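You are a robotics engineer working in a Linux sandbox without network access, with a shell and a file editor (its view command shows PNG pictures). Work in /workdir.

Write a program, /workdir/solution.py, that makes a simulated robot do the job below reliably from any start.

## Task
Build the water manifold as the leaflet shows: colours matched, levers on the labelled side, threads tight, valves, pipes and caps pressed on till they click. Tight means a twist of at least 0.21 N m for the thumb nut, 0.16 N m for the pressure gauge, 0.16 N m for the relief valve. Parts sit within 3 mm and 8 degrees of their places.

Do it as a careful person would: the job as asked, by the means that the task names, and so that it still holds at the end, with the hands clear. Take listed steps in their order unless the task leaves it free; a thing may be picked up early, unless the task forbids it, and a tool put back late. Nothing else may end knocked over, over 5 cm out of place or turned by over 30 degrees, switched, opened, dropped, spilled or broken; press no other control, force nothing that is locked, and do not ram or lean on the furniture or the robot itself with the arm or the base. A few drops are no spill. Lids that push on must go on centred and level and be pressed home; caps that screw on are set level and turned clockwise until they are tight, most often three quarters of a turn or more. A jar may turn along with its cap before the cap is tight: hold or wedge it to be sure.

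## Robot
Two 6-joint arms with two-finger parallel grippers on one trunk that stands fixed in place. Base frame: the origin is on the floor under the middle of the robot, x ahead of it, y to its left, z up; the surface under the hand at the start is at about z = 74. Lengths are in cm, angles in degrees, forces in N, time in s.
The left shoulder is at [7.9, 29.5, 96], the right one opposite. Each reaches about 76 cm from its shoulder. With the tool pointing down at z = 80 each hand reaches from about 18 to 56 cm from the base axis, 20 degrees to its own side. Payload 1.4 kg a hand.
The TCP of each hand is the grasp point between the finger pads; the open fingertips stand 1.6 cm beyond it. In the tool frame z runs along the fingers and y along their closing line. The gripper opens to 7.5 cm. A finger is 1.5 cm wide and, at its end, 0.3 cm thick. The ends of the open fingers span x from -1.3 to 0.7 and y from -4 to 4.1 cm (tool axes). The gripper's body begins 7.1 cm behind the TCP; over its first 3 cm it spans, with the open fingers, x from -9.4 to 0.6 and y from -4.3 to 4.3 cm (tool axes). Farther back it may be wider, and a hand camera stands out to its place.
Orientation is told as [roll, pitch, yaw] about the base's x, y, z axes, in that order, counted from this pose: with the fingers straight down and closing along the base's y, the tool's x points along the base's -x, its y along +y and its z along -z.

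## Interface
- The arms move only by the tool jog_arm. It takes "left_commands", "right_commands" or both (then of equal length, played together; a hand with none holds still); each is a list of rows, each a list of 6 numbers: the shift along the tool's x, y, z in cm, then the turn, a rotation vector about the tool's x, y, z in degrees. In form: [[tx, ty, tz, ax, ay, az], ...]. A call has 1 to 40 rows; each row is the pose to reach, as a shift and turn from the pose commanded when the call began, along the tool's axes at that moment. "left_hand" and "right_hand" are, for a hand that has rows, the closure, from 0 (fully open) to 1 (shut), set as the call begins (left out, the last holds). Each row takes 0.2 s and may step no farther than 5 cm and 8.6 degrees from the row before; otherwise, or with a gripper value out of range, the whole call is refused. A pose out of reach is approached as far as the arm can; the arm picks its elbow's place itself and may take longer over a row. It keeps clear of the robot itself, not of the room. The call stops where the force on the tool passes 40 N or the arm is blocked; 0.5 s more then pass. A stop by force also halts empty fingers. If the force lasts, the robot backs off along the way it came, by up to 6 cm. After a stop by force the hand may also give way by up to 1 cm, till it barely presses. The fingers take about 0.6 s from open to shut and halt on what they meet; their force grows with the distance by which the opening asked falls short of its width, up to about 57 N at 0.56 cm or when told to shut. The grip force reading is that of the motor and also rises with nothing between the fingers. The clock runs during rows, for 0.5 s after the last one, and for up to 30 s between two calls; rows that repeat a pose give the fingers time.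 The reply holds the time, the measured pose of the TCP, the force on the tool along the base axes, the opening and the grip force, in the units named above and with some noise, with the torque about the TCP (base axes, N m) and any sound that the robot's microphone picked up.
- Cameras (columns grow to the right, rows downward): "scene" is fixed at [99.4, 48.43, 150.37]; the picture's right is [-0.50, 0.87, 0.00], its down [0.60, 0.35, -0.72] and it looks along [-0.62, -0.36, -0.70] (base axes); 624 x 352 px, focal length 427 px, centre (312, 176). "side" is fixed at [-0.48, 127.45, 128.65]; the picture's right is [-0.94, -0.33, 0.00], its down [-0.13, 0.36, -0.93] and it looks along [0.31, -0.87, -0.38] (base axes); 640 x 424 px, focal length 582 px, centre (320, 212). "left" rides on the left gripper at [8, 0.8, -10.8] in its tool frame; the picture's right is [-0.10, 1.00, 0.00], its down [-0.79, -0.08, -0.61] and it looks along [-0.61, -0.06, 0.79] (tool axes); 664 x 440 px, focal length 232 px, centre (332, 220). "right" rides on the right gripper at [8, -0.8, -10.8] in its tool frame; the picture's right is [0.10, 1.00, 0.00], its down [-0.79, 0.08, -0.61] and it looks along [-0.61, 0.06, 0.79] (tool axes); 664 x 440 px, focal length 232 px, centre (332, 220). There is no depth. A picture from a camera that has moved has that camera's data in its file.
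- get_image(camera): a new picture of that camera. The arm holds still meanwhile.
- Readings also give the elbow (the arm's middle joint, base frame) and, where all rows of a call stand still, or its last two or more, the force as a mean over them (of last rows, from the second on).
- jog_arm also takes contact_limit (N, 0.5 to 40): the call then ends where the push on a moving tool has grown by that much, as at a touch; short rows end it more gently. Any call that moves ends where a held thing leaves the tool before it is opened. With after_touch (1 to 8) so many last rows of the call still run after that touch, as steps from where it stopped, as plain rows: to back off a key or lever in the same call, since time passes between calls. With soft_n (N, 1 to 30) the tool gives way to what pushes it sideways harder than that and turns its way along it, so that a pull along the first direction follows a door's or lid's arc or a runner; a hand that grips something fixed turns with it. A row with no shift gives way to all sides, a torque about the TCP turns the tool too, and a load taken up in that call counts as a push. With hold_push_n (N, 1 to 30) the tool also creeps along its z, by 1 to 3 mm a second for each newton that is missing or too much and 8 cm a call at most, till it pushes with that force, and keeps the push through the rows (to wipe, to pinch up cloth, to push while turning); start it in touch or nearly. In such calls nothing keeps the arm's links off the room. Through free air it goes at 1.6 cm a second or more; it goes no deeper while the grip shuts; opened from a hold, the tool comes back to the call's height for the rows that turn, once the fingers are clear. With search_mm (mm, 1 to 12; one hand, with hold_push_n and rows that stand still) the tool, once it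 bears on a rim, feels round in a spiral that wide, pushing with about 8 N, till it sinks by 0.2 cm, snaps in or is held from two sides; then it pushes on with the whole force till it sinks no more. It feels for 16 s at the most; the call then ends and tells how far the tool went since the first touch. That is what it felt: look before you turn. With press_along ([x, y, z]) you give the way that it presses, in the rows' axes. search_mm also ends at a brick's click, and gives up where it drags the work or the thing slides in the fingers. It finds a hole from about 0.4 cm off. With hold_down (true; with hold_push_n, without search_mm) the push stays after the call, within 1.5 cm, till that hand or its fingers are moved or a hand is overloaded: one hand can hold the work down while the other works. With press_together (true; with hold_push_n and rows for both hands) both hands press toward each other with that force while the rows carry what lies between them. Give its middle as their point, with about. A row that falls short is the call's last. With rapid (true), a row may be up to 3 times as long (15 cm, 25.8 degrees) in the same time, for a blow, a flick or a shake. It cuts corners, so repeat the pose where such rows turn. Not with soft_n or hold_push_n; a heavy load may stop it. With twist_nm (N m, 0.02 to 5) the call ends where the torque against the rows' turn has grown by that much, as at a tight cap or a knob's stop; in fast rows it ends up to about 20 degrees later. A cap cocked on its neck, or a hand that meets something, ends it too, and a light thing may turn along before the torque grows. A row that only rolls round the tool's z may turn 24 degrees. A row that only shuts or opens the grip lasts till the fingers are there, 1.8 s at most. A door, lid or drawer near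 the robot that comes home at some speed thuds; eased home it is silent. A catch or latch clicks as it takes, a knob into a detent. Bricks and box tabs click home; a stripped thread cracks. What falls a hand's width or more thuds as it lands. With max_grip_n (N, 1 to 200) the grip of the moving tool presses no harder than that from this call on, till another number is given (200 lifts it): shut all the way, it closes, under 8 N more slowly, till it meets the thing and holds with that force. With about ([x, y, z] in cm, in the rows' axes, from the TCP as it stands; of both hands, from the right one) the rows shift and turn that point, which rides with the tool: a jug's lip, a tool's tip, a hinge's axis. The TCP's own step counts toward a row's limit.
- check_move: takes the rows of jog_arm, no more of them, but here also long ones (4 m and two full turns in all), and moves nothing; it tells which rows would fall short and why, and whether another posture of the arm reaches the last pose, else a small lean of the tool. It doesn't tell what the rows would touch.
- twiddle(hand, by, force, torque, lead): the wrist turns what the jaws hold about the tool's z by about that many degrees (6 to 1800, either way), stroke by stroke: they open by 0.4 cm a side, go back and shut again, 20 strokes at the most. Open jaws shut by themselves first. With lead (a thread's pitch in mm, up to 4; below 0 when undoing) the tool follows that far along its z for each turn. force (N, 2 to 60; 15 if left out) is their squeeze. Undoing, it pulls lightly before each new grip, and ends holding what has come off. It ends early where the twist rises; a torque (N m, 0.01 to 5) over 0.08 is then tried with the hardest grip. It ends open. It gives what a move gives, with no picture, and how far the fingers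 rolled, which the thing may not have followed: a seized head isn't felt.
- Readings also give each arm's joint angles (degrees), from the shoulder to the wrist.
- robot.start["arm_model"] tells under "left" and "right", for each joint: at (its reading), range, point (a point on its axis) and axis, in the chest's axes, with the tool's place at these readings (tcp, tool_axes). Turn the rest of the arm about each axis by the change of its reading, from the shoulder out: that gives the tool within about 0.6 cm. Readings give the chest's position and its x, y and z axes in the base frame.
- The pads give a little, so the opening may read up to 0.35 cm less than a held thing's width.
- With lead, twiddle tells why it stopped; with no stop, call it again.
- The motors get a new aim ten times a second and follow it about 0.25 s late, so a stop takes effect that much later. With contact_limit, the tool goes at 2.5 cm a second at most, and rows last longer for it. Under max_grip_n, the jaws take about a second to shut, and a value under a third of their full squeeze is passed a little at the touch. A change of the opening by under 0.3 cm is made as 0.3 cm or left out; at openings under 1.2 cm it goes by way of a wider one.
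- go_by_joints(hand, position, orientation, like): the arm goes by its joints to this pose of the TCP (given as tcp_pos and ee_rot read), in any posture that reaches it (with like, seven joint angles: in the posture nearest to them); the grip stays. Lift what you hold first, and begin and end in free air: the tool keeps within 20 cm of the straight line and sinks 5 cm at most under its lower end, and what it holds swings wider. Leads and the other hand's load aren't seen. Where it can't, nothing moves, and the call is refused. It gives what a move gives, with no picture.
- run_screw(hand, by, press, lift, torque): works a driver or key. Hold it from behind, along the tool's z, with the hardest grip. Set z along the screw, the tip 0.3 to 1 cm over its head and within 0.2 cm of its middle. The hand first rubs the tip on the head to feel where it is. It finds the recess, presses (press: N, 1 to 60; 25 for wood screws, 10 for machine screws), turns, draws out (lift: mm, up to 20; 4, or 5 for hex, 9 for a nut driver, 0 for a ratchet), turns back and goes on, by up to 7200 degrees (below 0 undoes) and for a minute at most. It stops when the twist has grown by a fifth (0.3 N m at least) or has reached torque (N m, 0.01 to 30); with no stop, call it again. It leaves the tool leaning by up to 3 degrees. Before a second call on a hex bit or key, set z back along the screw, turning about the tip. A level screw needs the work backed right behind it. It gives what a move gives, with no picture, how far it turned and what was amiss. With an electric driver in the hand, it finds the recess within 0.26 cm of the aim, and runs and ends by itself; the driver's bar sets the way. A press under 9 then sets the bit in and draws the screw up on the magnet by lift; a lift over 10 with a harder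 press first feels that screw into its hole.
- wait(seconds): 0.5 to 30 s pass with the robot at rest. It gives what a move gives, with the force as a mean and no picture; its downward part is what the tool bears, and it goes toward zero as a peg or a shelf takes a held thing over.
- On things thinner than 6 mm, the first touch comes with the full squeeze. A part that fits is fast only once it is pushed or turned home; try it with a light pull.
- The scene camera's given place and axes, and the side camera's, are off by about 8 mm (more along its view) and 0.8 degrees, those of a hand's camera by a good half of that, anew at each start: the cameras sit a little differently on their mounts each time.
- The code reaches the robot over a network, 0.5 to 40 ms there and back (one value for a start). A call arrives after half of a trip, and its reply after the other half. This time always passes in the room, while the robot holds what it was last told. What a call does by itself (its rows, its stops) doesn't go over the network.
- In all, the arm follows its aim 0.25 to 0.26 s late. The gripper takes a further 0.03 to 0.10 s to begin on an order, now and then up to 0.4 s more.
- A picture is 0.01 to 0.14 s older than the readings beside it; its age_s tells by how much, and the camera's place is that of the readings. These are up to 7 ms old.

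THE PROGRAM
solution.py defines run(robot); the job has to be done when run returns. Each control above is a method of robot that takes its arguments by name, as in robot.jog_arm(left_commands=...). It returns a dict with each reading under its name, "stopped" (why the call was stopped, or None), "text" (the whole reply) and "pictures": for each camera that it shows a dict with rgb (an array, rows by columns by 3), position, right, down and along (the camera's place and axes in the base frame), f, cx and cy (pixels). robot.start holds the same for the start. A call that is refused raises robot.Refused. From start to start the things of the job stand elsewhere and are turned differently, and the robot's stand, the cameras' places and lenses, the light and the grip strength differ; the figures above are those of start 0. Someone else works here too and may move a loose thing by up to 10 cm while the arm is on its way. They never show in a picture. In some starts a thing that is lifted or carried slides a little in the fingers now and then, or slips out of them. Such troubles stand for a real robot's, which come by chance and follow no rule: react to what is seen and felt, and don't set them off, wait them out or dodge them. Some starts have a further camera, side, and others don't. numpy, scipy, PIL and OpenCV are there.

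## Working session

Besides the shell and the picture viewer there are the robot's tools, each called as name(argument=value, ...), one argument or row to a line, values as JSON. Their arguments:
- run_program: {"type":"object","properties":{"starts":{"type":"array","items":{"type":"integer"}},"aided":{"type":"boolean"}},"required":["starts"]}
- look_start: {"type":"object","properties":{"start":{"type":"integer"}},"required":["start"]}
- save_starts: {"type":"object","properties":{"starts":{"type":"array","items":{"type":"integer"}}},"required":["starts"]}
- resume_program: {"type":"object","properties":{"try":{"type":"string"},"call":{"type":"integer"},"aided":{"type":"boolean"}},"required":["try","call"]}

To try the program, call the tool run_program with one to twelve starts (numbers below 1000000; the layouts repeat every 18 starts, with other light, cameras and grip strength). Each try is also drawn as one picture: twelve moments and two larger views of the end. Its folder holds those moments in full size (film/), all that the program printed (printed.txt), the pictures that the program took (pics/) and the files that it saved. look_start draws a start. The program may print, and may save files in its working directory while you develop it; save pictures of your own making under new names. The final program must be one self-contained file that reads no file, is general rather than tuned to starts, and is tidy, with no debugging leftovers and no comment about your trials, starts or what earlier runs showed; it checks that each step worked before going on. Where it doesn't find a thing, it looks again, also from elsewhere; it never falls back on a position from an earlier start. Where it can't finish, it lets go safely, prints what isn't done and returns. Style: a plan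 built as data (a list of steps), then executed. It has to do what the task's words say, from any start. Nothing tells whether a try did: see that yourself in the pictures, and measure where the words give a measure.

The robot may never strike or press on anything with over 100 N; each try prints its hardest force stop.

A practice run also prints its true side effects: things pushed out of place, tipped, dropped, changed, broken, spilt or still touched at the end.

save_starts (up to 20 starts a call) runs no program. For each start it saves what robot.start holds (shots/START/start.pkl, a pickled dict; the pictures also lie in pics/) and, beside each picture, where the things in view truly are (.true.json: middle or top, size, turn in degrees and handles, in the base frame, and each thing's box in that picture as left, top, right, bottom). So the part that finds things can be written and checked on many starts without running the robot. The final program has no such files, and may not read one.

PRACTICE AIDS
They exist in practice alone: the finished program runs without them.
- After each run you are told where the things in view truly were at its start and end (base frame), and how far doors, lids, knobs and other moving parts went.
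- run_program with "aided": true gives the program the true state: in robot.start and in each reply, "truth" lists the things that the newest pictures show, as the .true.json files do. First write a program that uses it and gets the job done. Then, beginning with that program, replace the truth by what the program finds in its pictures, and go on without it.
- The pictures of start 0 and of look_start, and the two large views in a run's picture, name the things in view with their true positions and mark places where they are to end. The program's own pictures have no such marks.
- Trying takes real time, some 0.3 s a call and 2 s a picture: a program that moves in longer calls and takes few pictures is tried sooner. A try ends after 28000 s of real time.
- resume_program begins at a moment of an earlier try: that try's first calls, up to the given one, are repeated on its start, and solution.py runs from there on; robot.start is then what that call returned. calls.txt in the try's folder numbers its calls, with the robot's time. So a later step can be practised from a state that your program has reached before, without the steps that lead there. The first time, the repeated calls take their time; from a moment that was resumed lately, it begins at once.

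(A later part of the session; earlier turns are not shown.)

```bash
cd /workdir && cat src/40_arm.py src/45_scene.py src/50_motion.py
```

```text
# ---------------------------------------------------------------- arm geometry and calibration

class Chain:
    """Forward and inverse kinematics of one arm as its motors tell them."""

    JOINTS = [0, 1, 3, 4, 5, 6]
    STIFFNESS = np.array([80, 80, 80, 10, 10, 10])
    MASSES = np.array([[0, 0, 0, 0, 0, 0, 0], [0, 0.7, 0.7, 0, 0, 0, 0], [0, 0, 0.5, 0.5, 0, 0, 0],
                       [0, 0, 0, 0, 0.45, 0, 0], [0, 0, 0, 0, 0, 0.4, 0], [0, 0, 0, 0, 0, 0.35, 0.35]])
    SHARES = np.cumsum(MASSES[::-1], 0)[::-1]

    def __init__(self, model, chest):
        def of(key):
            return np.array(model[key], float)[self.JOINTS]
        self.rest, self.limits = of("at") * DEG, of("range") * DEG
        self.points, self.axes = of("point") + chest, unit(of("axis"))
        self.tool = pose(np.array(model["tcp"]) + chest, turn(rotvec_of(np.array(model["tool_axes"]).T)))
        self.wrist = self.points[4] + self.axes[4] * (self.axes[4] @ (self.points[5] - self.points[4]))
        self.wrist_in_tool = apply(inverse(self.tool), self.wrist)

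    def forward(self, joints):
        """The tool's pose, and each joint's axis and a point on it."""
        motions = swing(about(self.axes, joints - self.rest), self.points)
        for k in range(1, 6):
            motions[..., k, :, :] = motions[..., k - 1, :, :] @ motions[..., k, :, :]
        return motions[..., 5, :, :] @ self.tool, turned(motions, self.axes), apply(motions, self.points)

    def weight_torques(self, tool, axes, points):
        moments = self.SHARES @ np.concatenate([points, tool[..., None, :3, 3]], -2)
        levers = moments - self.SHARES.sum(1)[:, None] * points
        return 0.0981 * (axes[..., 1] * levers[..., 0] - axes[..., 0] * levers[..., 1])

    def backward(self, tool):
        """Joint angles for a pose, elbow up; NaN where the arm is too short."""
        axes, points = self.axes, self.points
        pitch = axes[1]
        base = angle_about(axes[0], self.wrist - points[0], apply(tool, self.wrist_in_tool) - points[0])
        flat = swing(about(axes[0], -base), points[0]) @ tool
        change = flat[..., :3, :3] @ self.tool[:3, :3].T
        roll_axis = change @ axes[5]
        side_axis = np.cross(pitch, roll_axis) * np.sign(np.cross(pitch, axes[5]) @ axes[4])
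        bend = angle_about(pitch, axes[4], side_axis)
        bent = about(pitch, bend)
        span = apply(flat, self.wrist_in_tool) + bent @ (points[3] - self.wrist) - points[1]
        upper, lower = points[2] - points[1], points[3] - points[2]
        cosine = (dot(span, span) - upper @ upper - lower @ lower) / (2 * size(upper) * size(lower))
        elbow = np.arccos(np.where(abs(cosine) < 1, cosine, np.nan)) - angle_about(pitch, upper, lower)
        shoulder = angle_about(pitch, upper + about(pitch, elbow) @ lower, span)
        side = angle_about(bent @ axes[4], bent @ axes[5], roll_axis)
        roll = angle_about(roll_axis, bent @ axes[4], change @ axes[4])
        return wrap(self.rest + np.stack([base, shoulder, elbow, bend - shoulder - elbow, side, roll], -1))

    def margin(self, joints):
        """How far the joints stay from their limits, with 3 degrees for each cm of reach that is left."""
        upper, lower = self.points[2] - self.points[1], self.points[3] - self.points[2]
        span = upper + about(self.axes[1], joints[..., 2] - self.rest[2]) @ lower
        spare = (size(upper) + size(lower) - np.linalg.norm(span, axis=-1)) * 3 * DEG
        limits = np.minimum(joints - self.limits[:, 0], self.limits[:, 1] - joints).min(-1)
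        return np.nan_to_num(np.minimum(limits, spare), nan=-1.0)


class Calibration:
    """Where the hand camera truly is, given what the motors tell.

    The unknowns are the pose of the arm's foot, the joints' zero errors, their sag under weight and the
    camera's pose on the last link. They are fitted to the views of the mounting plate.
    """

    PRIOR = np.r_[0, -0.9 * DEG, 0, 0, 0, 0, np.zeros(4), np.array([0.05, 0.08, 0.45, 1.0]) * DEG, np.zeros(6)]
    SPREAD = np.r_[np.array([0.3, 0.4, 8.0]) * DEG, 6.0, 6.0, 0.5, np.array([0.9, 0.9, 2.5, 2.5]) * DEG,
                   np.array([0.04, 0.08, 0.2, 0.4]) * DEG, np.array([0.6, 0.6, 4.0]) * DEG, 0.6, 0.6, 0.6]
    JITTER = np.array([0.09, 0.03, 0.03, 0.04, 0.04, 0.04]) * DEG
    PLAY = 0.11 * DEG

    def __init__(self, chain):
        self.chain, self.values, self.views = chain, self.PRIOR.copy(), []
        self.covariance = np.diag(self.SPREAD ** 2)

    @property
    def foot(self):
        """The rigid motion from the told pose of the arm's foot to the true one."""
        return pose(self.values[3:6]) @ swing(turn(self.values[:3]), self.chain.points[0])

    @property
    def give(self):
        """How far each joint bends for a N m without its motor telling."""
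        return np.r_[0, self.values[10:14], 0]

    def arm_error(self, joints, slack=0.0):
        """The rigid motion from the told pose of the last link to the true one."""
        values = self.values
        told, axes, points = self.chain.forward(joints)
        bent = joints + np.r_[slack, values[6:10], 0] + self.give * self.chain.weight_torques(told, axes, points)
        return self.foot @ self.chain.forward(bent)[0] @ inverse(told)

    def mount_error(self, told_lens):
        """The camera's true pose in the told axes of the tool."""
        return nudged(told_lens, self.values[14:])

    def camera(self, joints, slack, told_tool, told_lens):
        return self.arm_error(joints, slack) @ told_tool @ self.mount_error(told_lens)

    def sensitivity(self, joints, camera):
        """The camera's twist for each unknown, and the covariance that the joints' play adds."""
        tool, axes, points = self.chain.forward(joints)
        at, none = camera[:3, 3], np.zeros((3, 3))
        by_joint = np.c_[axes, np.cross(axes, at - points)]
        weights = self.chain.weight_torques(tool, axes, points)[1:5, None]
        rows = np.vstack([np.c_[np.eye(3), np.cross(np.eye(3), at - points[0])], np.c_[none, np.eye(3)],
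                          by_joint[1:5], by_joint[1:5] * weights,
                          np.c_[tool[:3, :3].T, none], np.c_[none, tool[:3, :3].T]])
        play = by_joint.T @ np.diag(self.JITTER ** 2) @ by_joint
        return rows.T, play + np.diag([0.03 * DEG] * 3 + [0.02] * 3) ** 2

    def uncertainty(self, joints, camera):
        slopes, play = self.sensitivity(joints, camera)
        return slopes @ self.covariance @ slopes.T + play

    def learn(self, told, camera, information):
        """Adds a measured camera pose and fits the unknowns anew."""
        slopes, play = self.sensitivity(told[0], camera)
        weight = np.linalg.inv(np.linalg.inv(information + 1e-3 * np.eye(6)) + play)
        self.views.append((told, camera, slopes, weight))
        for _ in range(3):
            normal = np.diag(self.SPREAD ** -2.0)
            pull = normal @ (self.PRIOR - self.values)
            for view, seen, slopes, weight in self.views:
                miss = twist_between(self.camera(*view), seen)
                trust = 1.0 if seen is camera and _ == 0 else 1 / (1 + miss @ weight @ miss / 40)
                normal = normal + trust * slopes.T @ weight @ slopes
                pull = pull + trust * slopes.T @ weight @ miss
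            self.covariance = np.linalg.inv(normal)
            self.values = self.values + self.covariance @ pull


# ---------------------------------------------------------------- what stands on the table

@dataclass(eq=False)
class Part:
    kind: Kind
    frame: np.ndarray
    mounted: bool = False

    @property
    def centre(self):
        return apply(self.frame, self.kind.middle)

    @property
    def body(self):
        return self.kind.solids, self.frame


class Obstacles:
    """The table and some (solids, pose) pairs, ready for tests of clearance."""

    def __init__(self, bodies):
        self.planes, self.boxes = [], []
        for solids, frame in bodies:
            for solid in solids:
                corners = apply(frame, solid.corners)
                self.planes.append(solid.planes @ inverse(frame))
                self.boxes.append([corners.min(0), corners.max(0)])
        self.boxes = np.array(self.boxes).reshape(-1, 2, 3)

    def gap(self, spheres, enough=1.5):
        """The least distance from some balls to any obstacle, up to what is enough."""
        centres, radii = spheres[:, :3], spheres[:, 3]
        least = min(enough, (centres[:, 2] - radii).min() - TABLE)
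        low, high = centres - (radii + enough)[:, None], centres + (radii + enough)[:, None]
        for k in np.flatnonzero((self.boxes[:, 0] < high.max(0)).all(1) & (self.boxes[:, 1] > low.min(0)).all(1)):
            near = np.flatnonzero(low[:, 2] < self.boxes[k, 1, 2])
            near = near[(low[near] < self.boxes[k, 1]).all(1) & (high[near] > self.boxes[k, 0]).all(1)]
            if len(near):
                planes = self.planes[k]
                least = min(least, ((centres[near] @ planes[:, :3].T + planes[:, 3]).max(1) - radii[near]).min())
        return least


def placed(frames, spheres):
    """Balls given in a frame's axes, for one frame or for many."""
    frames = frames.reshape(-1, 4, 4)
    centres = spheres[:, :3] @ frames[:, :3, :3].swapaxes(1, 2) + frames[:, None, :3, 3]
    return np.c_[centres.reshape(-1, 3), np.tile(spheres[:, 3], len(frames))]


class Scene:
    """All that is known to stand on the table."""

    def __init__(self):
        self.plate, self.trunk, self.leaflet, self.trays, self.parts = None, np.eye(4), [], {}, []
        self.surveyed, self.leaflet_seen = False, False

    def missing(self):
        """How many parts of each kind are not known to be anywhere."""
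        counts = {kind: count - sum(part.kind is kind for part in self.parts) for kind, count in STOCK.items()}
        return {kind: count for kind, count in counts.items() if count > 0}

    def forget(self, part):
        self.parts = [other for other in self.parts if other is not part]

    def move_plate(self, frame):
        for part in self.parts:
            if part.mounted:
                part.frame = frame @ inverse(self.plate) @ part.frame
        self.plate = frame

    def fixtures(self):
        found = [] if self.plate is None else [(PLATE + STUDS, self.plate)]
        return found + self.leaflet + [(TRAY + PEGS[side], frame) for side, frame in self.trays.items()]

    def bodies(self, *skip):
        return [part.body for part in self.parts if part not in skip]

    def obstacles(self, *skip, wary=False):
        """What may be in the way. A wary move also keeps over all that could stand unseen on the table."""
        unseen = [(UNSEEN, np.eye(4))] if wary or not self.surveyed else []
        return Obstacles([(TRUNK, self.trunk), *unseen, *self.fixtures(), *self.bodies(*skip)])

    def floor(self, places):
        """The height of what a loose thing would stand on."""
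        height = np.full(places.shape[:-1], TABLE)
        stands = [(self.plate, PLATE_WIDTH, PLATE_LENGTH, PLATE_TOP),
                  *[(frame, TRAY_LENGTH, TRAY_WIDTH, TRAY_FLOOR) for frame in self.trays.values()]]
        for frame, length, width, top in stands:
            local = (places[..., :2] - frame[:2, 3]) @ frame[:2, :2]
            height[(abs(local) < [length / 2, width / 2]).all(-1)] = TABLE + top
        return height


# ---------------------------------------------------------------- moving and looking with one arm

CLEAR = 1.3


class Arm:
    """One arm with its hand camera. Poses are true ones unless they are called told."""

    def __init__(self, robot, side, scene):
        self.robot, self.side, self.sign, self.scene = robot, side, 1 if side == "left" else -1, scene
        self.chain = Chain(robot.start["arm_model"][side], np.array(robot.start["chest position"]))
        self.calibration = Calibration(self.chain)
        self.joints, self.slack, self.held, self.hold, self.held_width = None, 0.0, None, np.eye(4), 0.0
        self.take(robot.wait(seconds=1))
        self.command = self.told
        picture = robot.get_image(camera=side)["pictures"][side]
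        self.told_lens = inverse(self.told) @ self.told_camera(picture)
        self.lens = self.told_lens
        self.palette = None

    @staticmethod
    def told_camera(picture):
        axes = np.c_[picture["right"], picture["down"], picture["along"]]
        return pose(picture["position"], turn(rotvec_of(axes)))

    def take(self, reply):
        def reading(name):
            return np.array(reply[f"{self.side}_{name}"], float)
        rotation = Rotation.from_euler("xyz", reading("ee_rot"), degrees=True).as_matrix()
        self.told = pose(reading("tcp_pos"), rotation @ TOOL_DOWN)
        joints, rough = self.chain.backward(self.told), reading("joint angles")[Chain.JOINTS] * DEG
        if not abs(joints - rough).max() < DEG:
            joints = rough
        if self.joints is not None:
            self.slack = float(np.clip(self.slack - joints[0] + self.joints[0], -Calibration.PLAY, Calibration.PLAY))
        self.joints, self.width, self.moment = joints, float(reading("width")), reading("moment")
        log_force(self, reading("ft_force"), reply)
        return reply

    @property
    def tool(self):
        return self.calibration.camera(self.joints, self.slack, self.told, self.told_lens) @ inverse(self.lens)

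    @property
    def load(self):
        """The pose of the held part."""
        return self.tool @ self.hold

    @property
    def lead(self):
        """How far the command lies below the tool; the soft arm pushes the harder the more that is."""
        return self.told[2, 3] - self.command[2, 3]

    @property
    def link_to_tool(self):
        return self.calibration.mount_error(self.told_lens) @ inverse(self.lens)

    def tool_at(self, joints):
        return self.calibration.arm_error(joints) @ self.chain.forward(joints)[0] @ self.link_to_tool

    def solve(self, tool):
        """The joints that put the tool at a true pose, or at each of many; NaN where it is out of reach."""
        link = tool @ inverse(self.link_to_tool)
        joints = self.chain.backward(inverse(self.calibration.arm_error(self.joints)) @ link)
        for _ in range(3):
            joints = self.chain.backward(inverse(self.calibration.arm_error(joints)) @ link)
        return joints

    def margin(self, tool):
        return self.chain.margin(self.solve(tool))

    def reach(self, tool):
        joints = self.solve(tool)
        if self.chain.margin(joints) < 0:
            raise Trouble(f"the {self.side} arm cannot reach {tool[:3, 3].round(1)}")
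        return joints

    def balls_at(self, joints, width):
        """Balls that cover the hand, the wrist and the forearm."""
        points = self.chain.forward(joints)[2].reshape(-1, 6, 3)
        limb = np.vstack([points[:, 4], *[points[:, 3] * (1 - s) + points[:, 2] * s for s in (0, 0.25, 0.5)]])
        return np.vstack([placed(self.tool_at(joints), hand_balls(width)), balls(limb, 5.5)])

    def gap_at(self, joints, obstacles, width=None):
        spheres = self.balls_at(joints, self.width if width is None else width)
        if self.held:
            spheres = np.vstack([spheres, placed(self.tool_at(joints) @ self.hold, balls(self.held.kind.skin, 0))])
        return obstacles.gap(spheres)

    def play(self, poses, width=None, **options):
        """Runs through told poses, one a row. Gives the last reply."""
        for first in range(0, len(poses), 40):
            batch = poses[first:first + 40]
            steps = [inverse(self.command) @ told for told in batch]
            rows = [[*map(float, step[:3, 3]), *map(float, rotvec_of(step[:3, :3]) / DEG)] for step in steps]
            if width is not None:
                options[f"{self.side}_hand"] = float(np.clip(1 - width / OPEN, 0, 1))
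            try:
                reply = self.take(self.robot.jog_arm(**{f"{self.side}_commands": rows}, **options))
            except self.robot.Refused as refusal:
                raise Trouble(f"a move of the {self.side} arm was refused: {refusal}") from None
            self.command = pose(batch[-1][:3, 3], turn(rotvec_of(batch[-1][:3, :3])))
            if "out of reach" in reply["text"] and not reply["stopped"]:
                reply["stopped"] = "a row fell short"
            if reply["stopped"]:
                self.command = self.told
                break
        return reply

    def sweep(self, start, goal, stride, twist):
        """Joint angles from one posture to another, in steps no longer than these."""
        count = int(abs(goal - start).max() / twist) + 1
        while True:
            joints = np.linspace(start, goal, count + 1)
            tools = self.chain.forward(joints)[0]
            turns = np.linalg.norm(rotvec_of(tools[1:, :3, :3] @ tools[:-1, :3, :3].swapaxes(1, 2)), axis=1)
            worst = max(turns.max() / twist, np.linalg.norm(np.diff(tools[:, :3, 3], axis=0), axis=1).max() / stride)
            if worst <= 1:
                return joints[1:]
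            count = int(count * worst) + 1

    def route(self, goal, width):
        """Postures that lead to a posture through free air, high over the table where that can be done."""
        known, wary, start = self.scene.obstacles(self.held), self.scene.obstacles(self.held, wary=True), self.joints
        need = min(CLEAR, self.gap_at(start, known, width) - 0.1, self.gap_at(goal, known, width) - 0.1)

        def free(a, b, obstacles=known):
            return self.gap_at(self.sweep(a, b, 1.5, 6 * DEG), obstacles, width) >= need

        def escapes(end):
            tool = self.tool_at(end)
            inwards = unit((self.chain.points[0] - tool[:3, 3]) * [1, 1, 0])
            lifts = [Z * up + inwards * back for up in (3, 6, 9, 13, 18) for back in (0, 3, 8)]
            raised = [joints for joints in self.solve(shifted(tool, lifts)) if self.chain.margin(joints) > 0]
            return [end] + [joints for joints in raised if free(end, joints)]

        if free(start, goal, known if size((self.tool_at(goal) - self.tool)[:2, 3]) < 5 else wary):
            return [goal]
        ends, high = [escapes(start), escapes(goal)], np.array([0, 105, 60, 90]) * DEG
        for obstacles in (wary, known):
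            clear = [[joints for joints in each if self.gap_at(joints, obstacles, width) >= need] for each in ends]
            pairs = sorted(itertools.product(*clear), key=lambda pair: size(pair[0] - start) + size(pair[1] - goal))
            ways = pairs[::1 + len(pairs) // 20] + [[a, np.r_[a[0], high, a[5]], np.r_[b[0], high, b[5]], b]
                                                    for a, b in pairs[::-1 - len(pairs) // 8]]
            for way in ways:
                if all(free(a, b, obstacles) for a, b in zip(way, way[1:])):
                    return [*way, goal]
        raise Trouble(f"the {self.side} arm finds no free way")

    def travel(self, tool, width=None):
        """Goes to a pose through free air."""
        if not abs(self.chain.backward(self.command) - self.joints).max() < 10 * DEG:
            self.play(self.path(self.told, 2.0))
        way = [self.chain.backward(self.command)]
        way += self.route(self.reach(tool), self.width if width is None else max(width, self.width))
        joints = np.vstack([[*self.sweep(a, b, 3.0, 7.5 * DEG), b] for a, b in zip(way, way[1:]) if size(a - b) > 0])
        self.check(self.play(self.chain.forward(joints)[0], width))

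    def path(self, goal, step):
        twist = twist_between(self.command, goal)
        count = int(max(size(twist[3:]) / step, size(twist[:3]) / (6 * DEG))) + 1
        return nudged(self.command, twist * np.linspace(0, 1, count + 1)[1:, None])

    def line(self, tool, step=2.0, width=None, **options):
        """Goes straight to a pose."""
        return self.play(self.path(self.chain.forward(self.reach(tool))[0], step), width, **options)

    def shift(self, by, step=2.0, width=None, **options):
        return self.play(self.path(shifted(self.command, by), step), width, **options)

    @property
    def emptied(self):
        """Whether the part that should be held is gone from between the fingers."""
        return self.held is not None and self.width < 0.6 * self.held_width

    def check(self, reply):
        if self.emptied:
            raise Trouble(f"the {self.held.kind.name} slipped out of the {self.side} hand")
        if reply["stopped"]:
            raise Trouble(f"the {self.side} arm was stopped: {reply['stopped']}")

    def settle(self, tool, within=0.06, height=0.15, rounds=14):
        """Nudges the soft arm till it rests at a pose."""
        for _ in range(rounds):
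            miss = twist_between(self.tool, tool)
            if size(miss[3:5]) < within and abs(miss[5]) < height and size(miss[:3]) < 0.8 * DEG:
                return True
            miss[3:] *= min(1.0, 1.0 / (size(miss[3:]) + 1e-9))
            miss[:3] *= min(0.6, 3 * DEG / (size(miss[:3]) + 1e-9))
            self.check(self.play([nudged(self.command, 0.8 * miss)]))
        return False

    def look(self):
        self.take(self.robot.wait(seconds=0.5))
        picture = self.robot.get_image(camera=self.side)["pictures"][self.side]
        told = (self.joints, self.slack, self.told_camera(picture) @ inverse(self.told_lens), self.told_lens)
        hand = [(solids, inverse(self.lens) @ frame) for solids, frame in hand_bodies(self.width)]
        camera = self.calibration.camera(*told)
        if self.palette is None:
            self.palette = Palette(wood_colour([Shot(picture, camera, None, hand)]))
        return Shot(picture, camera, self.palette, hand, told)

    def torques(self, force, point):
        """The joints' torques, in N m, with which the hand exerts a force at a point."""
        _, axes, points = self.chain.forward(self.joints)
        return np.cross(axes, apply(inverse(self.calibration.foot), point) - points) @ force / 100

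    def aimed(self, target, distance, yaw, pitch, roll=0.0, drop=-25 * DEG):
        """Tool poses from which the camera shows a point some angle below the picture's middle."""
        cameras = tool_pose((0, 0, 0), yaw, pitch, roll) @ self.lens
        rays = turned(cameras, [0, math.sin(drop), math.cos(drop)])
        cameras[..., :3, 3] = target - rays * np.asarray(distance)[..., None]
        return cameras @ inverse(self.lens), rays

    def first_free(self, tools, costs):
        """The cheapest of some poses that is in reach and clear of everything."""
        joints, obstacles = self.solve(tools), self.scene.obstacles(self.held)
        order = np.argsort(costs + 0.1 * np.linalg.norm(joints - self.joints, axis=1))
        for k in order[self.chain.margin(joints)[order] > 4 * DEG][:600]:
            if self.gap_at(joints[k], obstacles) >= 1.5:
                return tools[k]
        raise Trouble(f"the {self.side} arm finds no place to look from")

    def look_at(self, target, distance, along=-Z):
        """Takes a picture of a point from about this far and in about this direction."""
        yaw, pitch, roll, far = combinations(np.arange(-135, 136, 15) * DEG, np.arange(-45, 21, 10) * DEG,
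                                             np.arange(-30, 31, 15) * DEG, distance * np.array([0.85, 1, 1.2, 1.5]))
        tools, rays = self.aimed(target, far, yaw, pitch, roll)
        hidden = np.isfinite(cast([(TRUNK, self.scene.trunk)], target + 2 * Z, -rays)[0])
        costs = angle_between(rays, along) + abs(far / distance - 1) + 0.3 * abs(roll) + 5 * hidden
        self.travel(self.first_free(tools, costs))
        return self.look()
```

```bash
cd /workdir && cat src/60_world.py src/70_plan.py
```

```text
# ---------------------------------------------------------------- calibration on the fingers and the plate

def table_map(shot, image, height, origin, shape, cell):
    """An image's values on a level grid; rows run along x, columns along y. Unseen cells are NaN."""
    xs, ys = np.meshgrid(*(origin[k] + cell * np.arange(shape[k]) for k in (0, 1)), indexing="ij")
    points = np.dstack([xs, ys, np.full(shape, height)])
    return np.where(shot.shows(points), shot.sample(image, shot.project(points)), np.nan)


def search_plate(shot):
    """The plate's rough pose from one picture, or None."""
    origin, cell = np.array([10.0, -50.0]), 0.5
    grey = np.nan_to_num(table_map(shot, shot.odds(GREY), TABLE + PLATE_TOP, origin, (120, 200), cell) - 0.5)
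    xs, ys = np.meshgrid(*[cell * np.arange(-42, 43)] * 2, indexing="ij")
    best = (0.3, None)
    for yaw in np.arange(-90, 90, 3) * DEG:
        across, along = xs * math.cos(yaw) + ys * math.sin(yaw), ys * math.cos(yaw) - xs * math.sin(yaw)
        out = np.maximum(abs(across) - PLATE_WIDTH / 2, abs(along) - PLATE_LENGTH / 2)
        kernel = (out < 0) / (out < 0).sum() - ((out > 0) & (out < 2)) / ((out > 0) & (out < 2)).sum()
        score = cv2.filter2D(grey, -1, kernel, borderType=cv2.BORDER_CONSTANT)
        if score.max() > best[0]:
            cells = np.array(np.unravel_index(score.argmax(), score.shape))
            best = (score.max(), pose([*(origin + cell * cells), TABLE], turn(yaw * Z)))
    return best[1]


def sight_plate(arm, shot, plate, others=(), guess=None):
    """Corrects a picture's pose by the plate's edges. Gives the fit, or None if they are not where they should be."""
    spread = arm.calibration.uncertainty(shot.told[0], shot.camera)
    doubt = 4 * math.sqrt(np.trace(spread[:3, :3]) + np.trace(spread[3:, 3:]) / 400) * shot.focal
    reaches = [reach for reach in (25, 16, 10, 6) if reach < doubt] + [6, 4, 2.5, 1.5]
    spread = carried(4 * spread, shot.origin, plate[:3, 3])
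    fit = refine([shot], PLATE, plate if guess is None else guess, spread, others, reaches, spacing=5)
    if fit.hits < 30 or fit.share < 0.5:
        return None
    change = carried(np.linalg.inv(fit.information + 1e-3 * np.eye(6)), fit.frame[:3, 3], shot.origin)
    shot.camera = plate @ inverse(fit.frame) @ shot.camera
    fit.information = np.linalg.inv(change)
    return fit


def sight_fingers(arm, shots):
    """Finds the camera's true place on the hand from the outline of the open fingers."""
    solids = [Solid(apply(frame, solid.corners), BLACK)
              for _, frame in hand_bodies(arm.width)[:2] for solid in FINGER[:2]]
    hilts = [(FINGER[2:], frame) for _, frame in hand_bodies(arm.width)[:2]]
    views = [copy.copy(shot) for shot in shots]
    for view in views:
        view.camera, view.hand = arm.told_lens, []
    points, _, normals, _, _ = outline(views[0], solids, np.eye(4), hilts, 3.0)
    normals, points = normals[points[:, 0] > -1.5], points[points[:, 0] > -1.5]
    light = np.mean([np.log(cv2.GaussianBlur(view.rgb[..., 0].astype(np.float32), (0, 0), 1) + 10) for view in views], 0)
    best = (-np.inf, None)
    for depth in np.arange(-2.4, 2.5, 0.15):
        shifts = (lattice(0.08, 25) + depth * Z) @ arm.told_lens[:3, :3].T
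        pixels = views[0].project(points + shifts[:, None])
        outer, inner = (Shot.sample(light, pixels + side * normals) for side in (2, -2))
        scores = np.clip(outer - inner, -0.2, 0.6).mean(1)
        if scores.max() > best[0]:
            best = (scores.max(), shifts[scores.argmax()])
    shift = best[1]
    spread = carried(spreads(0.3, 0.3, 0.4, 0.4), arm.told_lens[:3, 3], np.zeros(3))
    fit = refine(views, solids, pose(shift), spread, hilts, (8, 6, 4, 2.5, 1.5))
    log('fingers', round(fit.share, 2), tw(np.eye(4), fit.frame))
    if fit.share < 0.4:
        raise Trouble(f"the {arm.side} camera does not show its fingers clearly")
    arm.lens = inverse(fit.frame) @ arm.told_lens
    return fit


def plate_information(shot, plate, rim):
    """About how much these points of the plate's rim would tell of the camera's pose."""
    pixels = shot.project(rim)
    ends = abs(apply(inverse(plate), rim)[:, 1]) > PLATE_LENGTH / 2 - 0.1
    slopes = []
    for axis, use in ((plate[:3, 1], np.ones(len(rim), bool)), (plate[:3, 0], ends)):
        normals = unit((shot.project(rim + 0.1 * axis) - pixels) @ [[0, -1], [1, 0]])
        slopes.append(edge_misses(pose(shot.origin), shot, (rim - shot.origin)[use], pixels[use], normals[use])[1])
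    slopes = np.vstack(slopes)
    return 4 * slopes.T @ slopes


def telling_view(arm, plate, shot, random):
    """The pose, among many that show the plate well, that adds most to the arm's calibration."""
    count = 1500
    targets = apply(plate, np.c_[random.uniform(-4, 4, count), random.uniform(-10, 10, count), np.zeros(count)])
    tools, rays = arm.aimed(targets, random.uniform(19, 30, count), random.uniform(-100, 100, count) * DEG,
                            random.uniform(-40, 15, count) * DEG, random.uniform(-30, 30, count) * DEG, -20 * DEG)
    joints = arm.solve(tools)
    rim = apply(plate, [(x * PLATE_WIDTH / 2, y * PLATE_LENGTH / 2, PLATE_TOP)
                        for x in (-1, 1) for y in np.linspace(-1, 1, 8)])
    view, costs = copy.copy(shot), np.full(count, 50.0)
    for k in np.flatnonzero((arm.chain.margin(joints) > 4 * DEG) & (rays[:, 2] < -0.8))[:150]:
        view.camera = tools[k] @ arm.lens
        seen = view.shows(rim)
        if seen.sum() >= 11 and seen[[0, 7, 8, 15]].sum() >= 3:
            spread = arm.calibration.uncertainty(joints[k], view.camera)
            gain = spread @ plate_information(view, plate, rim[seen])
            costs[k] = -np.linalg.slogdet(np.eye(6) + gain)[1]
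    return arm.first_free(tools, costs)


def calibrate(arm, scene, views=9):
    """Looks at the plate from many postures till the arm knows where its camera and fingers are."""
    random, shots = np.random.default_rng(0), []
    for x, y, yaw in [(27, 12, -10), (24, 20, 0), (30, 0, -20), (32, 25, -30), (22, 5, 10)]:
        arm.travel(tool_pose((x, y * arm.sign, 96), yaw * arm.sign * DEG, -10 * DEG))
        shots.append(arm.look())
        guess = search_plate(shots[-1])
        fit = None if guess is None else refine(shots[-1:], PLATE, guess, spreads(3, 3, 2, 1.5), (), (16, 10, 6, 3), 5)
        if fit and fit.share > 0.5:
            break
    else:
        raise Trouble("the mounting plate is nowhere to be seen")
    if scene.plate is None:
        scene.plate = pose([*fit.frame[:2, 3], TABLE], about(Z, heading(fit.frame)))
        scene.leaflet = leaflet_at(scene.plate @ pose(15.5 * X), 10)
    for _ in range(2 * views):
        shot = shots[-1]
        fit = sight_plate(arm, shot, scene.plate, guess=search_plate(shot) if len(arm.calibration.views) < 3 else None)
        if fit:
            arm.calibration.learn(shot.told, shot.camera, fit.information)
            scene.trunk = arm.calibration.foot
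        if len(arm.calibration.views) >= views:
            return sight_fingers(arm, shots)
        arm.travel(telling_view(arm, scene.plate, shot, random))
        shots.append(arm.look())
    raise Trouble(f"the {arm.side} camera could not be calibrated on the plate")


def place_trunk(arms, scene):
    """Puts the robot's own body into the scene, between the two arms' feet."""
    told = np.array([arm.chain.points[0] for arm in arms])
    true = np.array([apply(arm.calibration.foot, arm.chain.points[0]) for arm in arms])
    rotation = about(Z, angle_about(Z, told[0] - told[1], true[0] - true[1]))
    scene.trunk = pose((true.mean(0) - rotation @ told.mean(0)) * [1, 1, 0], rotation)


def park(arm):
    """Takes the hand out of the way, high up at the arm's own side."""
    place = arm.calibration.foot @ tool_pose((27, 42 * arm.sign, 98), 20 * arm.sign * DEG)
    if size(twist_between(arm.tool, place)) > 3:
        arm.travel(place, None if arm.held else OPEN)


# ---------------------------------------------------------------- keeping track of the table

def well_shown(shot, scene, places):
    """Which places of the table a picture shows from near enough and from above."""
    towards = places - shot.origin
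    distance = np.linalg.norm(towards, axis=1)
    good = shot.shows(places) & shot.shows(places + 4 * Z) & (distance < 36) & (towards[:, 2] < -0.62 * distance)
    blocked = cast([(TRUNK, scene.trunk), *scene.leaflet], shot.origin, unit(towards[good] + 2 * Z))[0]
    good[good] = blocked > distance[good]
    return good


def scan(arm, scene, places, random, times=2, most=9):
    """Takes pictures till nearly all places have been shown so many times."""
    needs, shots = np.full(len(places), float(times)), []
    view = arm.look()
    while len(shots) < most and needs.sum() > 0.015 * len(places):
        count = 1200
        targets = random.choice(places, count, p=needs / needs.sum())
        tools, _ = arm.aimed(targets, random.uniform(22, 30, count), random.uniform(-110, 110, count) * DEG,
                             random.uniform(-40, 20, count) * DEG, random.uniform(-25, 25, count) * DEG)
        gains = np.zeros(count)
        for k in np.flatnonzero((arm.margin(tools) > 4 * DEG) & (tools[:, 2, 3] > TABLE + 11))[:160]:
            view.camera = tools[k] @ arm.lens
            gains[k] = needs ** 2 @ well_shown(view, scene, places)
        if gains.max() < 0.01 * len(places):
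            break
        arm.travel(arm.first_free(tools, -10 * gains / gains.max()), OPEN)
        shots.append(arm.look())
        needs = np.maximum(needs - well_shown(shots[-1], scene, places), 0)
    return shots


def table_places(scene):
    """Places on the table, all round the plate, at which loose parts may lie."""
    places = apply(scene.plate, np.c_[tuple(combinations(np.arange(-22, 19, 2.0), np.arange(-56, 57, 2.0), [0]))])
    (stand,), foot = scene.leaflet[0]
    behind = stand.distance(apply(inverse(foot), places + Z)) < 0
    return places[~behind & (apply(inverse(scene.trunk), places)[:, 0] > 14)]


def leaflet_at(frame, spare):
    """The room that the leaflet's stand takes behind the middle of its foot edge, with some to spare."""
    half = LEAFLET_WIDTH / 2 + spare
    return [([Solid([(LEAFLET_SLOPE * z + depth, y, z) for z in (0, LEAFLET_HEIGHT + spare) for y in (-half, half)
                     for depth in (-min(spare, 3.5), 25)], WHITE)], frame)]


def search_leaflet(shots, scene):
    """The pose of the leaflet's foot edge, where the table's wood ends behind the plate; None if it is not seen."""
    cell, shape = 0.5, (70, 170)
    origin = scene.plate[:2, 3] + [0, -42]
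    maps = np.array([table_map(shot, shot.odds(WOOD), TABLE, origin, shape, cell) - 0.5 for shot in shots])
    wood = np.nansum(maps, 0) / (np.isfinite(maps).sum(0) + 0.5)
    xs, ys = np.meshgrid(*[cell * np.arange(-52, 53)] * 2, indexing="ij")
    best = (0.4, None)
    for yaw in heading(scene.plate) + np.arange(-20, 21) * DEG:
        across = xs * math.cos(yaw) + ys * math.sin(yaw)
        out = np.maximum(-across, abs(ys * math.cos(yaw) - xs * math.sin(yaw)) - LEAFLET_WIDTH / 2)
        inside, around = (out < 0) & (across < 2), (out > 0) & (out < 2) & (across < 2)
        score = cv2.filter2D(wood, -1, around / around.sum() - inside / inside.sum(), borderType=cv2.BORDER_CONSTANT)
        if score.max() > best[0]:
            cells = np.array(np.unravel_index(score.argmax(), score.shape))
            best = (score.max(), pose([*(origin + cell * cells), TABLE], about(Z, yaw)))
    log('leaflet', round(best[0], 2), None if best[1] is None else tw(np.eye(4), inverse(scene.plate) @ best[1]))
    return best[1]


def search_tray(shots, scene, side):
    """The pose of the tray on one side of the plate, from the shade along its rim; None if there is none."""
    cell, shape = 0.25, (220, 240)
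    origin = scene.plate[:2, 3] + [-30, 35 * side - 30]
    ridges = []
    for shot in shots:
        light = np.log(cv2.GaussianBlur(shot.rgb[..., 0].astype(np.float32), (0, 0), 0.8) + 10)
        flat = table_map(shot, light, TABLE + 0.6, origin, shape, cell)
        ridges.append([np.clip(ndimage.uniform_filter1d(np.nan_to_num(flat), 9, axis) - flat, 0, 0.15)
                       + 0 * ndimage.correlate1d(flat, np.ones(9), axis) for axis in (0, 1)])
    ridges = np.nansum(ridges, 0) / (np.isfinite(ridges).sum(0) + 0.5)
    xs, ys = np.meshgrid(*[cell * np.arange(-72, 73)] * 2, indexing="ij")
    best = (0.025, None)
    for yaw in heading(scene.plate) + np.arange(-12, 12.5, 1.5) * DEG:
        across = abs(xs * math.cos(yaw) + ys * math.sin(yaw)) - TRAY_LENGTH / 2 + 0.25
        along = abs(ys * math.cos(yaw) - xs * math.sin(yaw)) - TRAY_WIDTH / 2 + 0.25
        kernels = [np.exp(-(a / 0.45) ** 2) * (b < 0) for a, b in ((across, along), (along, across))]
        score = sum(cv2.filter2D(ridge, -1, kernel / kernel.sum() / 2, borderType=cv2.BORDER_CONSTANT)
                    for ridge, kernel in zip(ridges, kernels))
        if score.max() > best[0]:
            cells = np.array(np.unravel_index(score.argmax(), score.shape))
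            best = (score.max(), pose([*(origin + cell * cells), TABLE], about(Z, yaw)))
    return best[1]


# ---------------------------------------------------------------- choosing arms, grasps and stops on the way

SPINS = pose(rotation=about(Z, -15 * DEG * np.arange(24)))
LOWEST = hand_balls(4.0)[ConvexHull(hand_balls(4.0)[:, :3]).vertices]


@dataclass(eq=False)
class Grasp:
    """A pose of the tool in a part's axes, with the opening on the part and the one that clears it."""
    frame: np.ndarray
    width: float
    span: float
    cost: float


@functools.cache
def grasps_of(kind):
    """The grasps in which nothing but the finger pads touches the part."""
    found = []
    for grip in kind.grips:
        leans = [0] if grip.endwise else range(-grip.lean, grip.lean + 1, 5)
        for spin, lean, roll in itertools.product(grip.turns, leans, (90, -90) if grip.endwise else [0]):
            frame = tool_pose((0, 0, grip.height), spin * DEG, lean * DEG, roll * DEG)
            sideways = frame[:3, 1] * np.sign(frame[0, 1]) * grip.offset
            frame = shifted(frame, sideways - frame[:3, 2] * (FINGERTIP - grip.depth) - frame[:3, 0] * PAD_MIDDLE)
            points = apply(frame, hand_balls(grip.width + 0.12)[:, :3])
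            if min(solid.distance(points).min() for solid in kind.solids) > 0:
                span = 2 * abs(apply(inverse(frame), kind.skin)[:, 1]).max()
                found.append(Grasp(frame, grip.width, grip.width if kind is BAR else span, grip.cost))
    return found


def stances(kind, frame):
    """All poses in which a part looks the same as in this one."""
    return frame[..., None, :, :] @ (SPINS[:1] if kind.keyed else SPINS)


def reach_costs(arm, tools, rises):
    """About what it costs the arm to stand at these heights over each pose; infinite where it cannot."""
    costs = np.full(tools.shape[:-2], np.inf)
    likely = (abs(tools[..., 2, 1]) < 0.2) & (tools[..., 2, 2] < 0.2)
    lowest = (tools[likely][:, 2, :3] @ LOWEST[:, :3].T - LOWEST[:, 3]).min(-1) + tools[likely][:, 2, 3]
    likely[likely] = lowest > TABLE + 0.1
    if likely.any():
        tools = tools[likely]
        usual = arm.solve(arm.calibration.foot @ tool_pose((42, 12 * arm.sign, 79), pitch=-15 * DEG))
        links = inverse(arm.calibration.arm_error(usual)) @ tools @ inverse(arm.link_to_tool)
        joints = np.array([arm.chain.backward(shifted(links, rise * Z)) for rise in rises])
        margin = arm.chain.margin(joints).min(0)
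        costs[likely] = np.where(margin > 3.5 * DEG, 2 * np.exp(-margin / (5 * DEG))
                                 + np.arccos(-tools[:, 2, 2].clip(-1, 1)) ** 2 + 6 * abs(tools[:, 2, 1])
                                 + 0.08 * np.nan_to_num(joints[0, :, 5]) ** 2, np.inf)
    return costs


def room(arm, tool, width, obstacles, rise):
    """The hand's least gap on the way straight up from a pose; below zero if it touches there or cannot reach."""
    joints = arm.solve(shifted(tool, [0 * Z, rise * Z]))
    if arm.chain.margin(joints).min() < 3 * DEG:
        return -1.0
    spheres = arm.balls_at(joints[0], width)
    if obstacles.gap(spheres, 0.1) < 0.08:
        return -1.0
    return obstacles.gap(np.vstack([spheres + [0, 0, up, 0] for up in np.arange(0.7, rise + 0.7, 0.8)]), 1.0)


@dataclass
class Carry:
    """One carry of a part. The poses are the part's, turned as the grasp needs it."""
    arm: Arm
    grasp: Grasp
    start: np.ndarray
    end: np.ndarray
    final: bool


def free_spots(arms, scene, part):
    """A few places on the bare table at which a part may be set down: before the plate, and near each arm."""
    spots = apply(scene.plate, np.c_[tuple(combinations(np.arange(-20, 10, 1.5), np.arange(-54, 55, 1.5), [0]))])
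    spots[:, 2] = scene.floor(spots)
    obstacles, radius = scene.obstacles(part), part.kind.reach + 1.2
    ring = turned(about(Z, np.arange(16) * math.pi / 8), X * radius)
    around = np.vstack([balls(np.vstack([ring, ring * 0.65, ring * 0.3]) + 0.7 * Z, 0.3), [[0, 0, radius + 2, radius]]])
    wishes = [apply(scene.plate, (x, y, 0)) for x, y in [(-11, 0), (-11, 9), (-11, -9), (-16, 0)]]
    wishes += [apply(arm.calibration.foot, (x, y * arm.sign, TABLE)) for arm in arms for x, y in [(30, 8), (38, 30)]]
    chosen = []
    for wish in wishes:
        for spot in spots[np.argsort(np.linalg.norm(spots - wish, axis=1))[:150]]:
            if all(size(spot - other) > 3.5 for other in chosen) and obstacles.gap(around + [*spot, 0], 0.4) > 0.3:
                chosen.append(spot)
                break
    return chosen


def free_stops(arms, scene, part):
    """Poses in which a part may be set down on its way."""
    kind = part.kind
    if kind is BAR:
        return [part.frame]
    frames = [pose(rotation=about(Z, yaw * DEG)) @ rest for rest in kind.rests
              for yaw in (range(0, 360, 20) if kind.keyed or abs(rest[2, 2]) < 0.99 else [0])]
    return [shifted(frame, spot) for spot in free_spots(arms, scene, part) for frame in frames]


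def plan_stop(arms, scene, arm):
    """Where the arm can set down the part that it holds, as it holds it."""
    part, obstacles = arm.held, scene.obstacles(arm.held)
    poses = stances(part.kind, np.array(free_stops(arms, scene, part))).reshape(-1, 4, 4)
    tools = poses @ inverse(arm.hold)
    costs = reach_costs(arm, tools, [0, 5])
    for k in np.argsort(costs)[:min(np.isfinite(costs).sum(), 200)]:
        if room(arm, tools[k], min(arm.width + 1, OPEN), obstacles, 5.0) > 0.2:
            return poses[k]
    raise Trouble(f"the {arm.side} arm finds no place to set the {part.kind.name} down")


def plan_carry(arms, scene, part, goal, rise, stroke, shunned):
    """The first carry on the cheapest way that brings a part to its goal, by way of stops on the table if need be.

    The hand must be able to rise by so much from the goal, and to turn by so many spins there.
    Grasps like the shunned carries' cost more.
    """
    kind, obstacles = part.kind, scene.obstacles(part)
    grasps = grasps_of(kind)
    frames, extra = np.array([grasp.frame for grasp in grasps]), np.array([grasp.cost for grasp in grasps])

    def priced(poses, rises):
        tools = stances(kind, np.array(poses))[:, None] @ frames[:, None]
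        return np.stack([reach_costs(arm, tools, rises) + extra[:, None] / 2 for arm in arms], 1)

    poses, costs = [part.frame, goal], np.vstack([priced([part.frame], [0, 5]), priced([goal], [0, rise])])
    costs[1] = np.mean([np.roll(costs[1], -k, -1) for k in range(stroke + 1)], 0) * 2
    for carry in shunned:
        for node, frame in enumerate((carry.start, carry.end)):
            tools = stances(kind, poses[node]) @ frames[:, None]
            alike = np.einsum("...ij,ij", tools[..., :3, :3], (frame @ carry.grasp.frame)[:3, :3]) > 2.8
            costs[node, arms.index(carry.arm)] += 1.5 * alike
    checked = set()

    def holds(node, side, grasp):
        """Puts the hand's room into a grasp's cost at a place. Gives whether the cost stays as it was."""
        entry = (node, side, grasp, costs[node, side, grasp].argmin())
        if entry in checked:
            return True
        checked.add(entry)
        tools = stances(kind, poses[node])[(entry[3] + np.arange(stroke + 1 if node == 1 else 1)) % 24] @ frames[grasp]
        width, gap = min(grasps[grasp].span + (0.5 if node == 1 else 0.8), OPEN), 1.0
        for tool, height in zip(tools, [rise if node == 1 else 5.0] + [0.5] * stroke):
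            gap = min(gap, room(arms[side], tool, width, obstacles, height)) if gap > 0 else gap
        costs[entry] += np.inf if gap < 0.08 else 2 * (1 - gap) ** 2
        return gap >= 1

    for hops, limit in ((1, 5.0), (5, np.inf)):
        if hops > 1:
            poses += free_stops(arms, scene, part)
            costs = np.vstack([costs, *[priced(poses[k:k + 20], [2.5]) for k in range(2, len(poses), 20)]])
        least = costs.min(-1).reshape(len(poses), -1)
        for _ in range(4000):
            total, way = cheapest_way(least, hops)
            if not total < limit:
                break
            entries = [(node, *divmod(link, len(grasps))) for a, link, b in way for node in (a, b)]
            if all([holds(*entry) for entry in entries]):
                (_, side, grasp), (node, _, _) = entries[:2]
                start, end = (stances(kind, poses[k])[costs[k, side, grasp].argmin()] for k in (0, node))
                return Carry(arms[side], grasps[grasp], start, end, node == 1)
            for node, side, grasp in entries:
                least[node, side * len(grasps) + grasp] = costs[node, side, grasp].min()
        log_plan(costs, hops, len(checked))
    raise Trouble(f"no arm can bring the {kind.name} to its place")


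def cheapest_way(costs, hops):
    """The cheapest chain of (place, grasp, place) from place 0 to place 1, given each grasp's cost at each place."""
    reached, trail, best = np.r_[0.0, np.full(len(costs) - 1, np.inf)], [], (np.inf, [])
    while len(trail) < hops and reached.min() < best[0]:
        taken = reached[:, None] + costs
        put = taken.min(0) + costs
        trail.append((taken.argmin(0), put.argmin(1)))
        reached = put.min(1)
        if reached[1] < best[0]:
            way, node = [], 1
            for sources, links in trail[::-1]:
                way.insert(0, (sources[links[node]], links[node], node))
                node = way[0][0]
            best = (reached[1], way)
        reached[:2] = np.inf
        reached += 3.0
    return best
```

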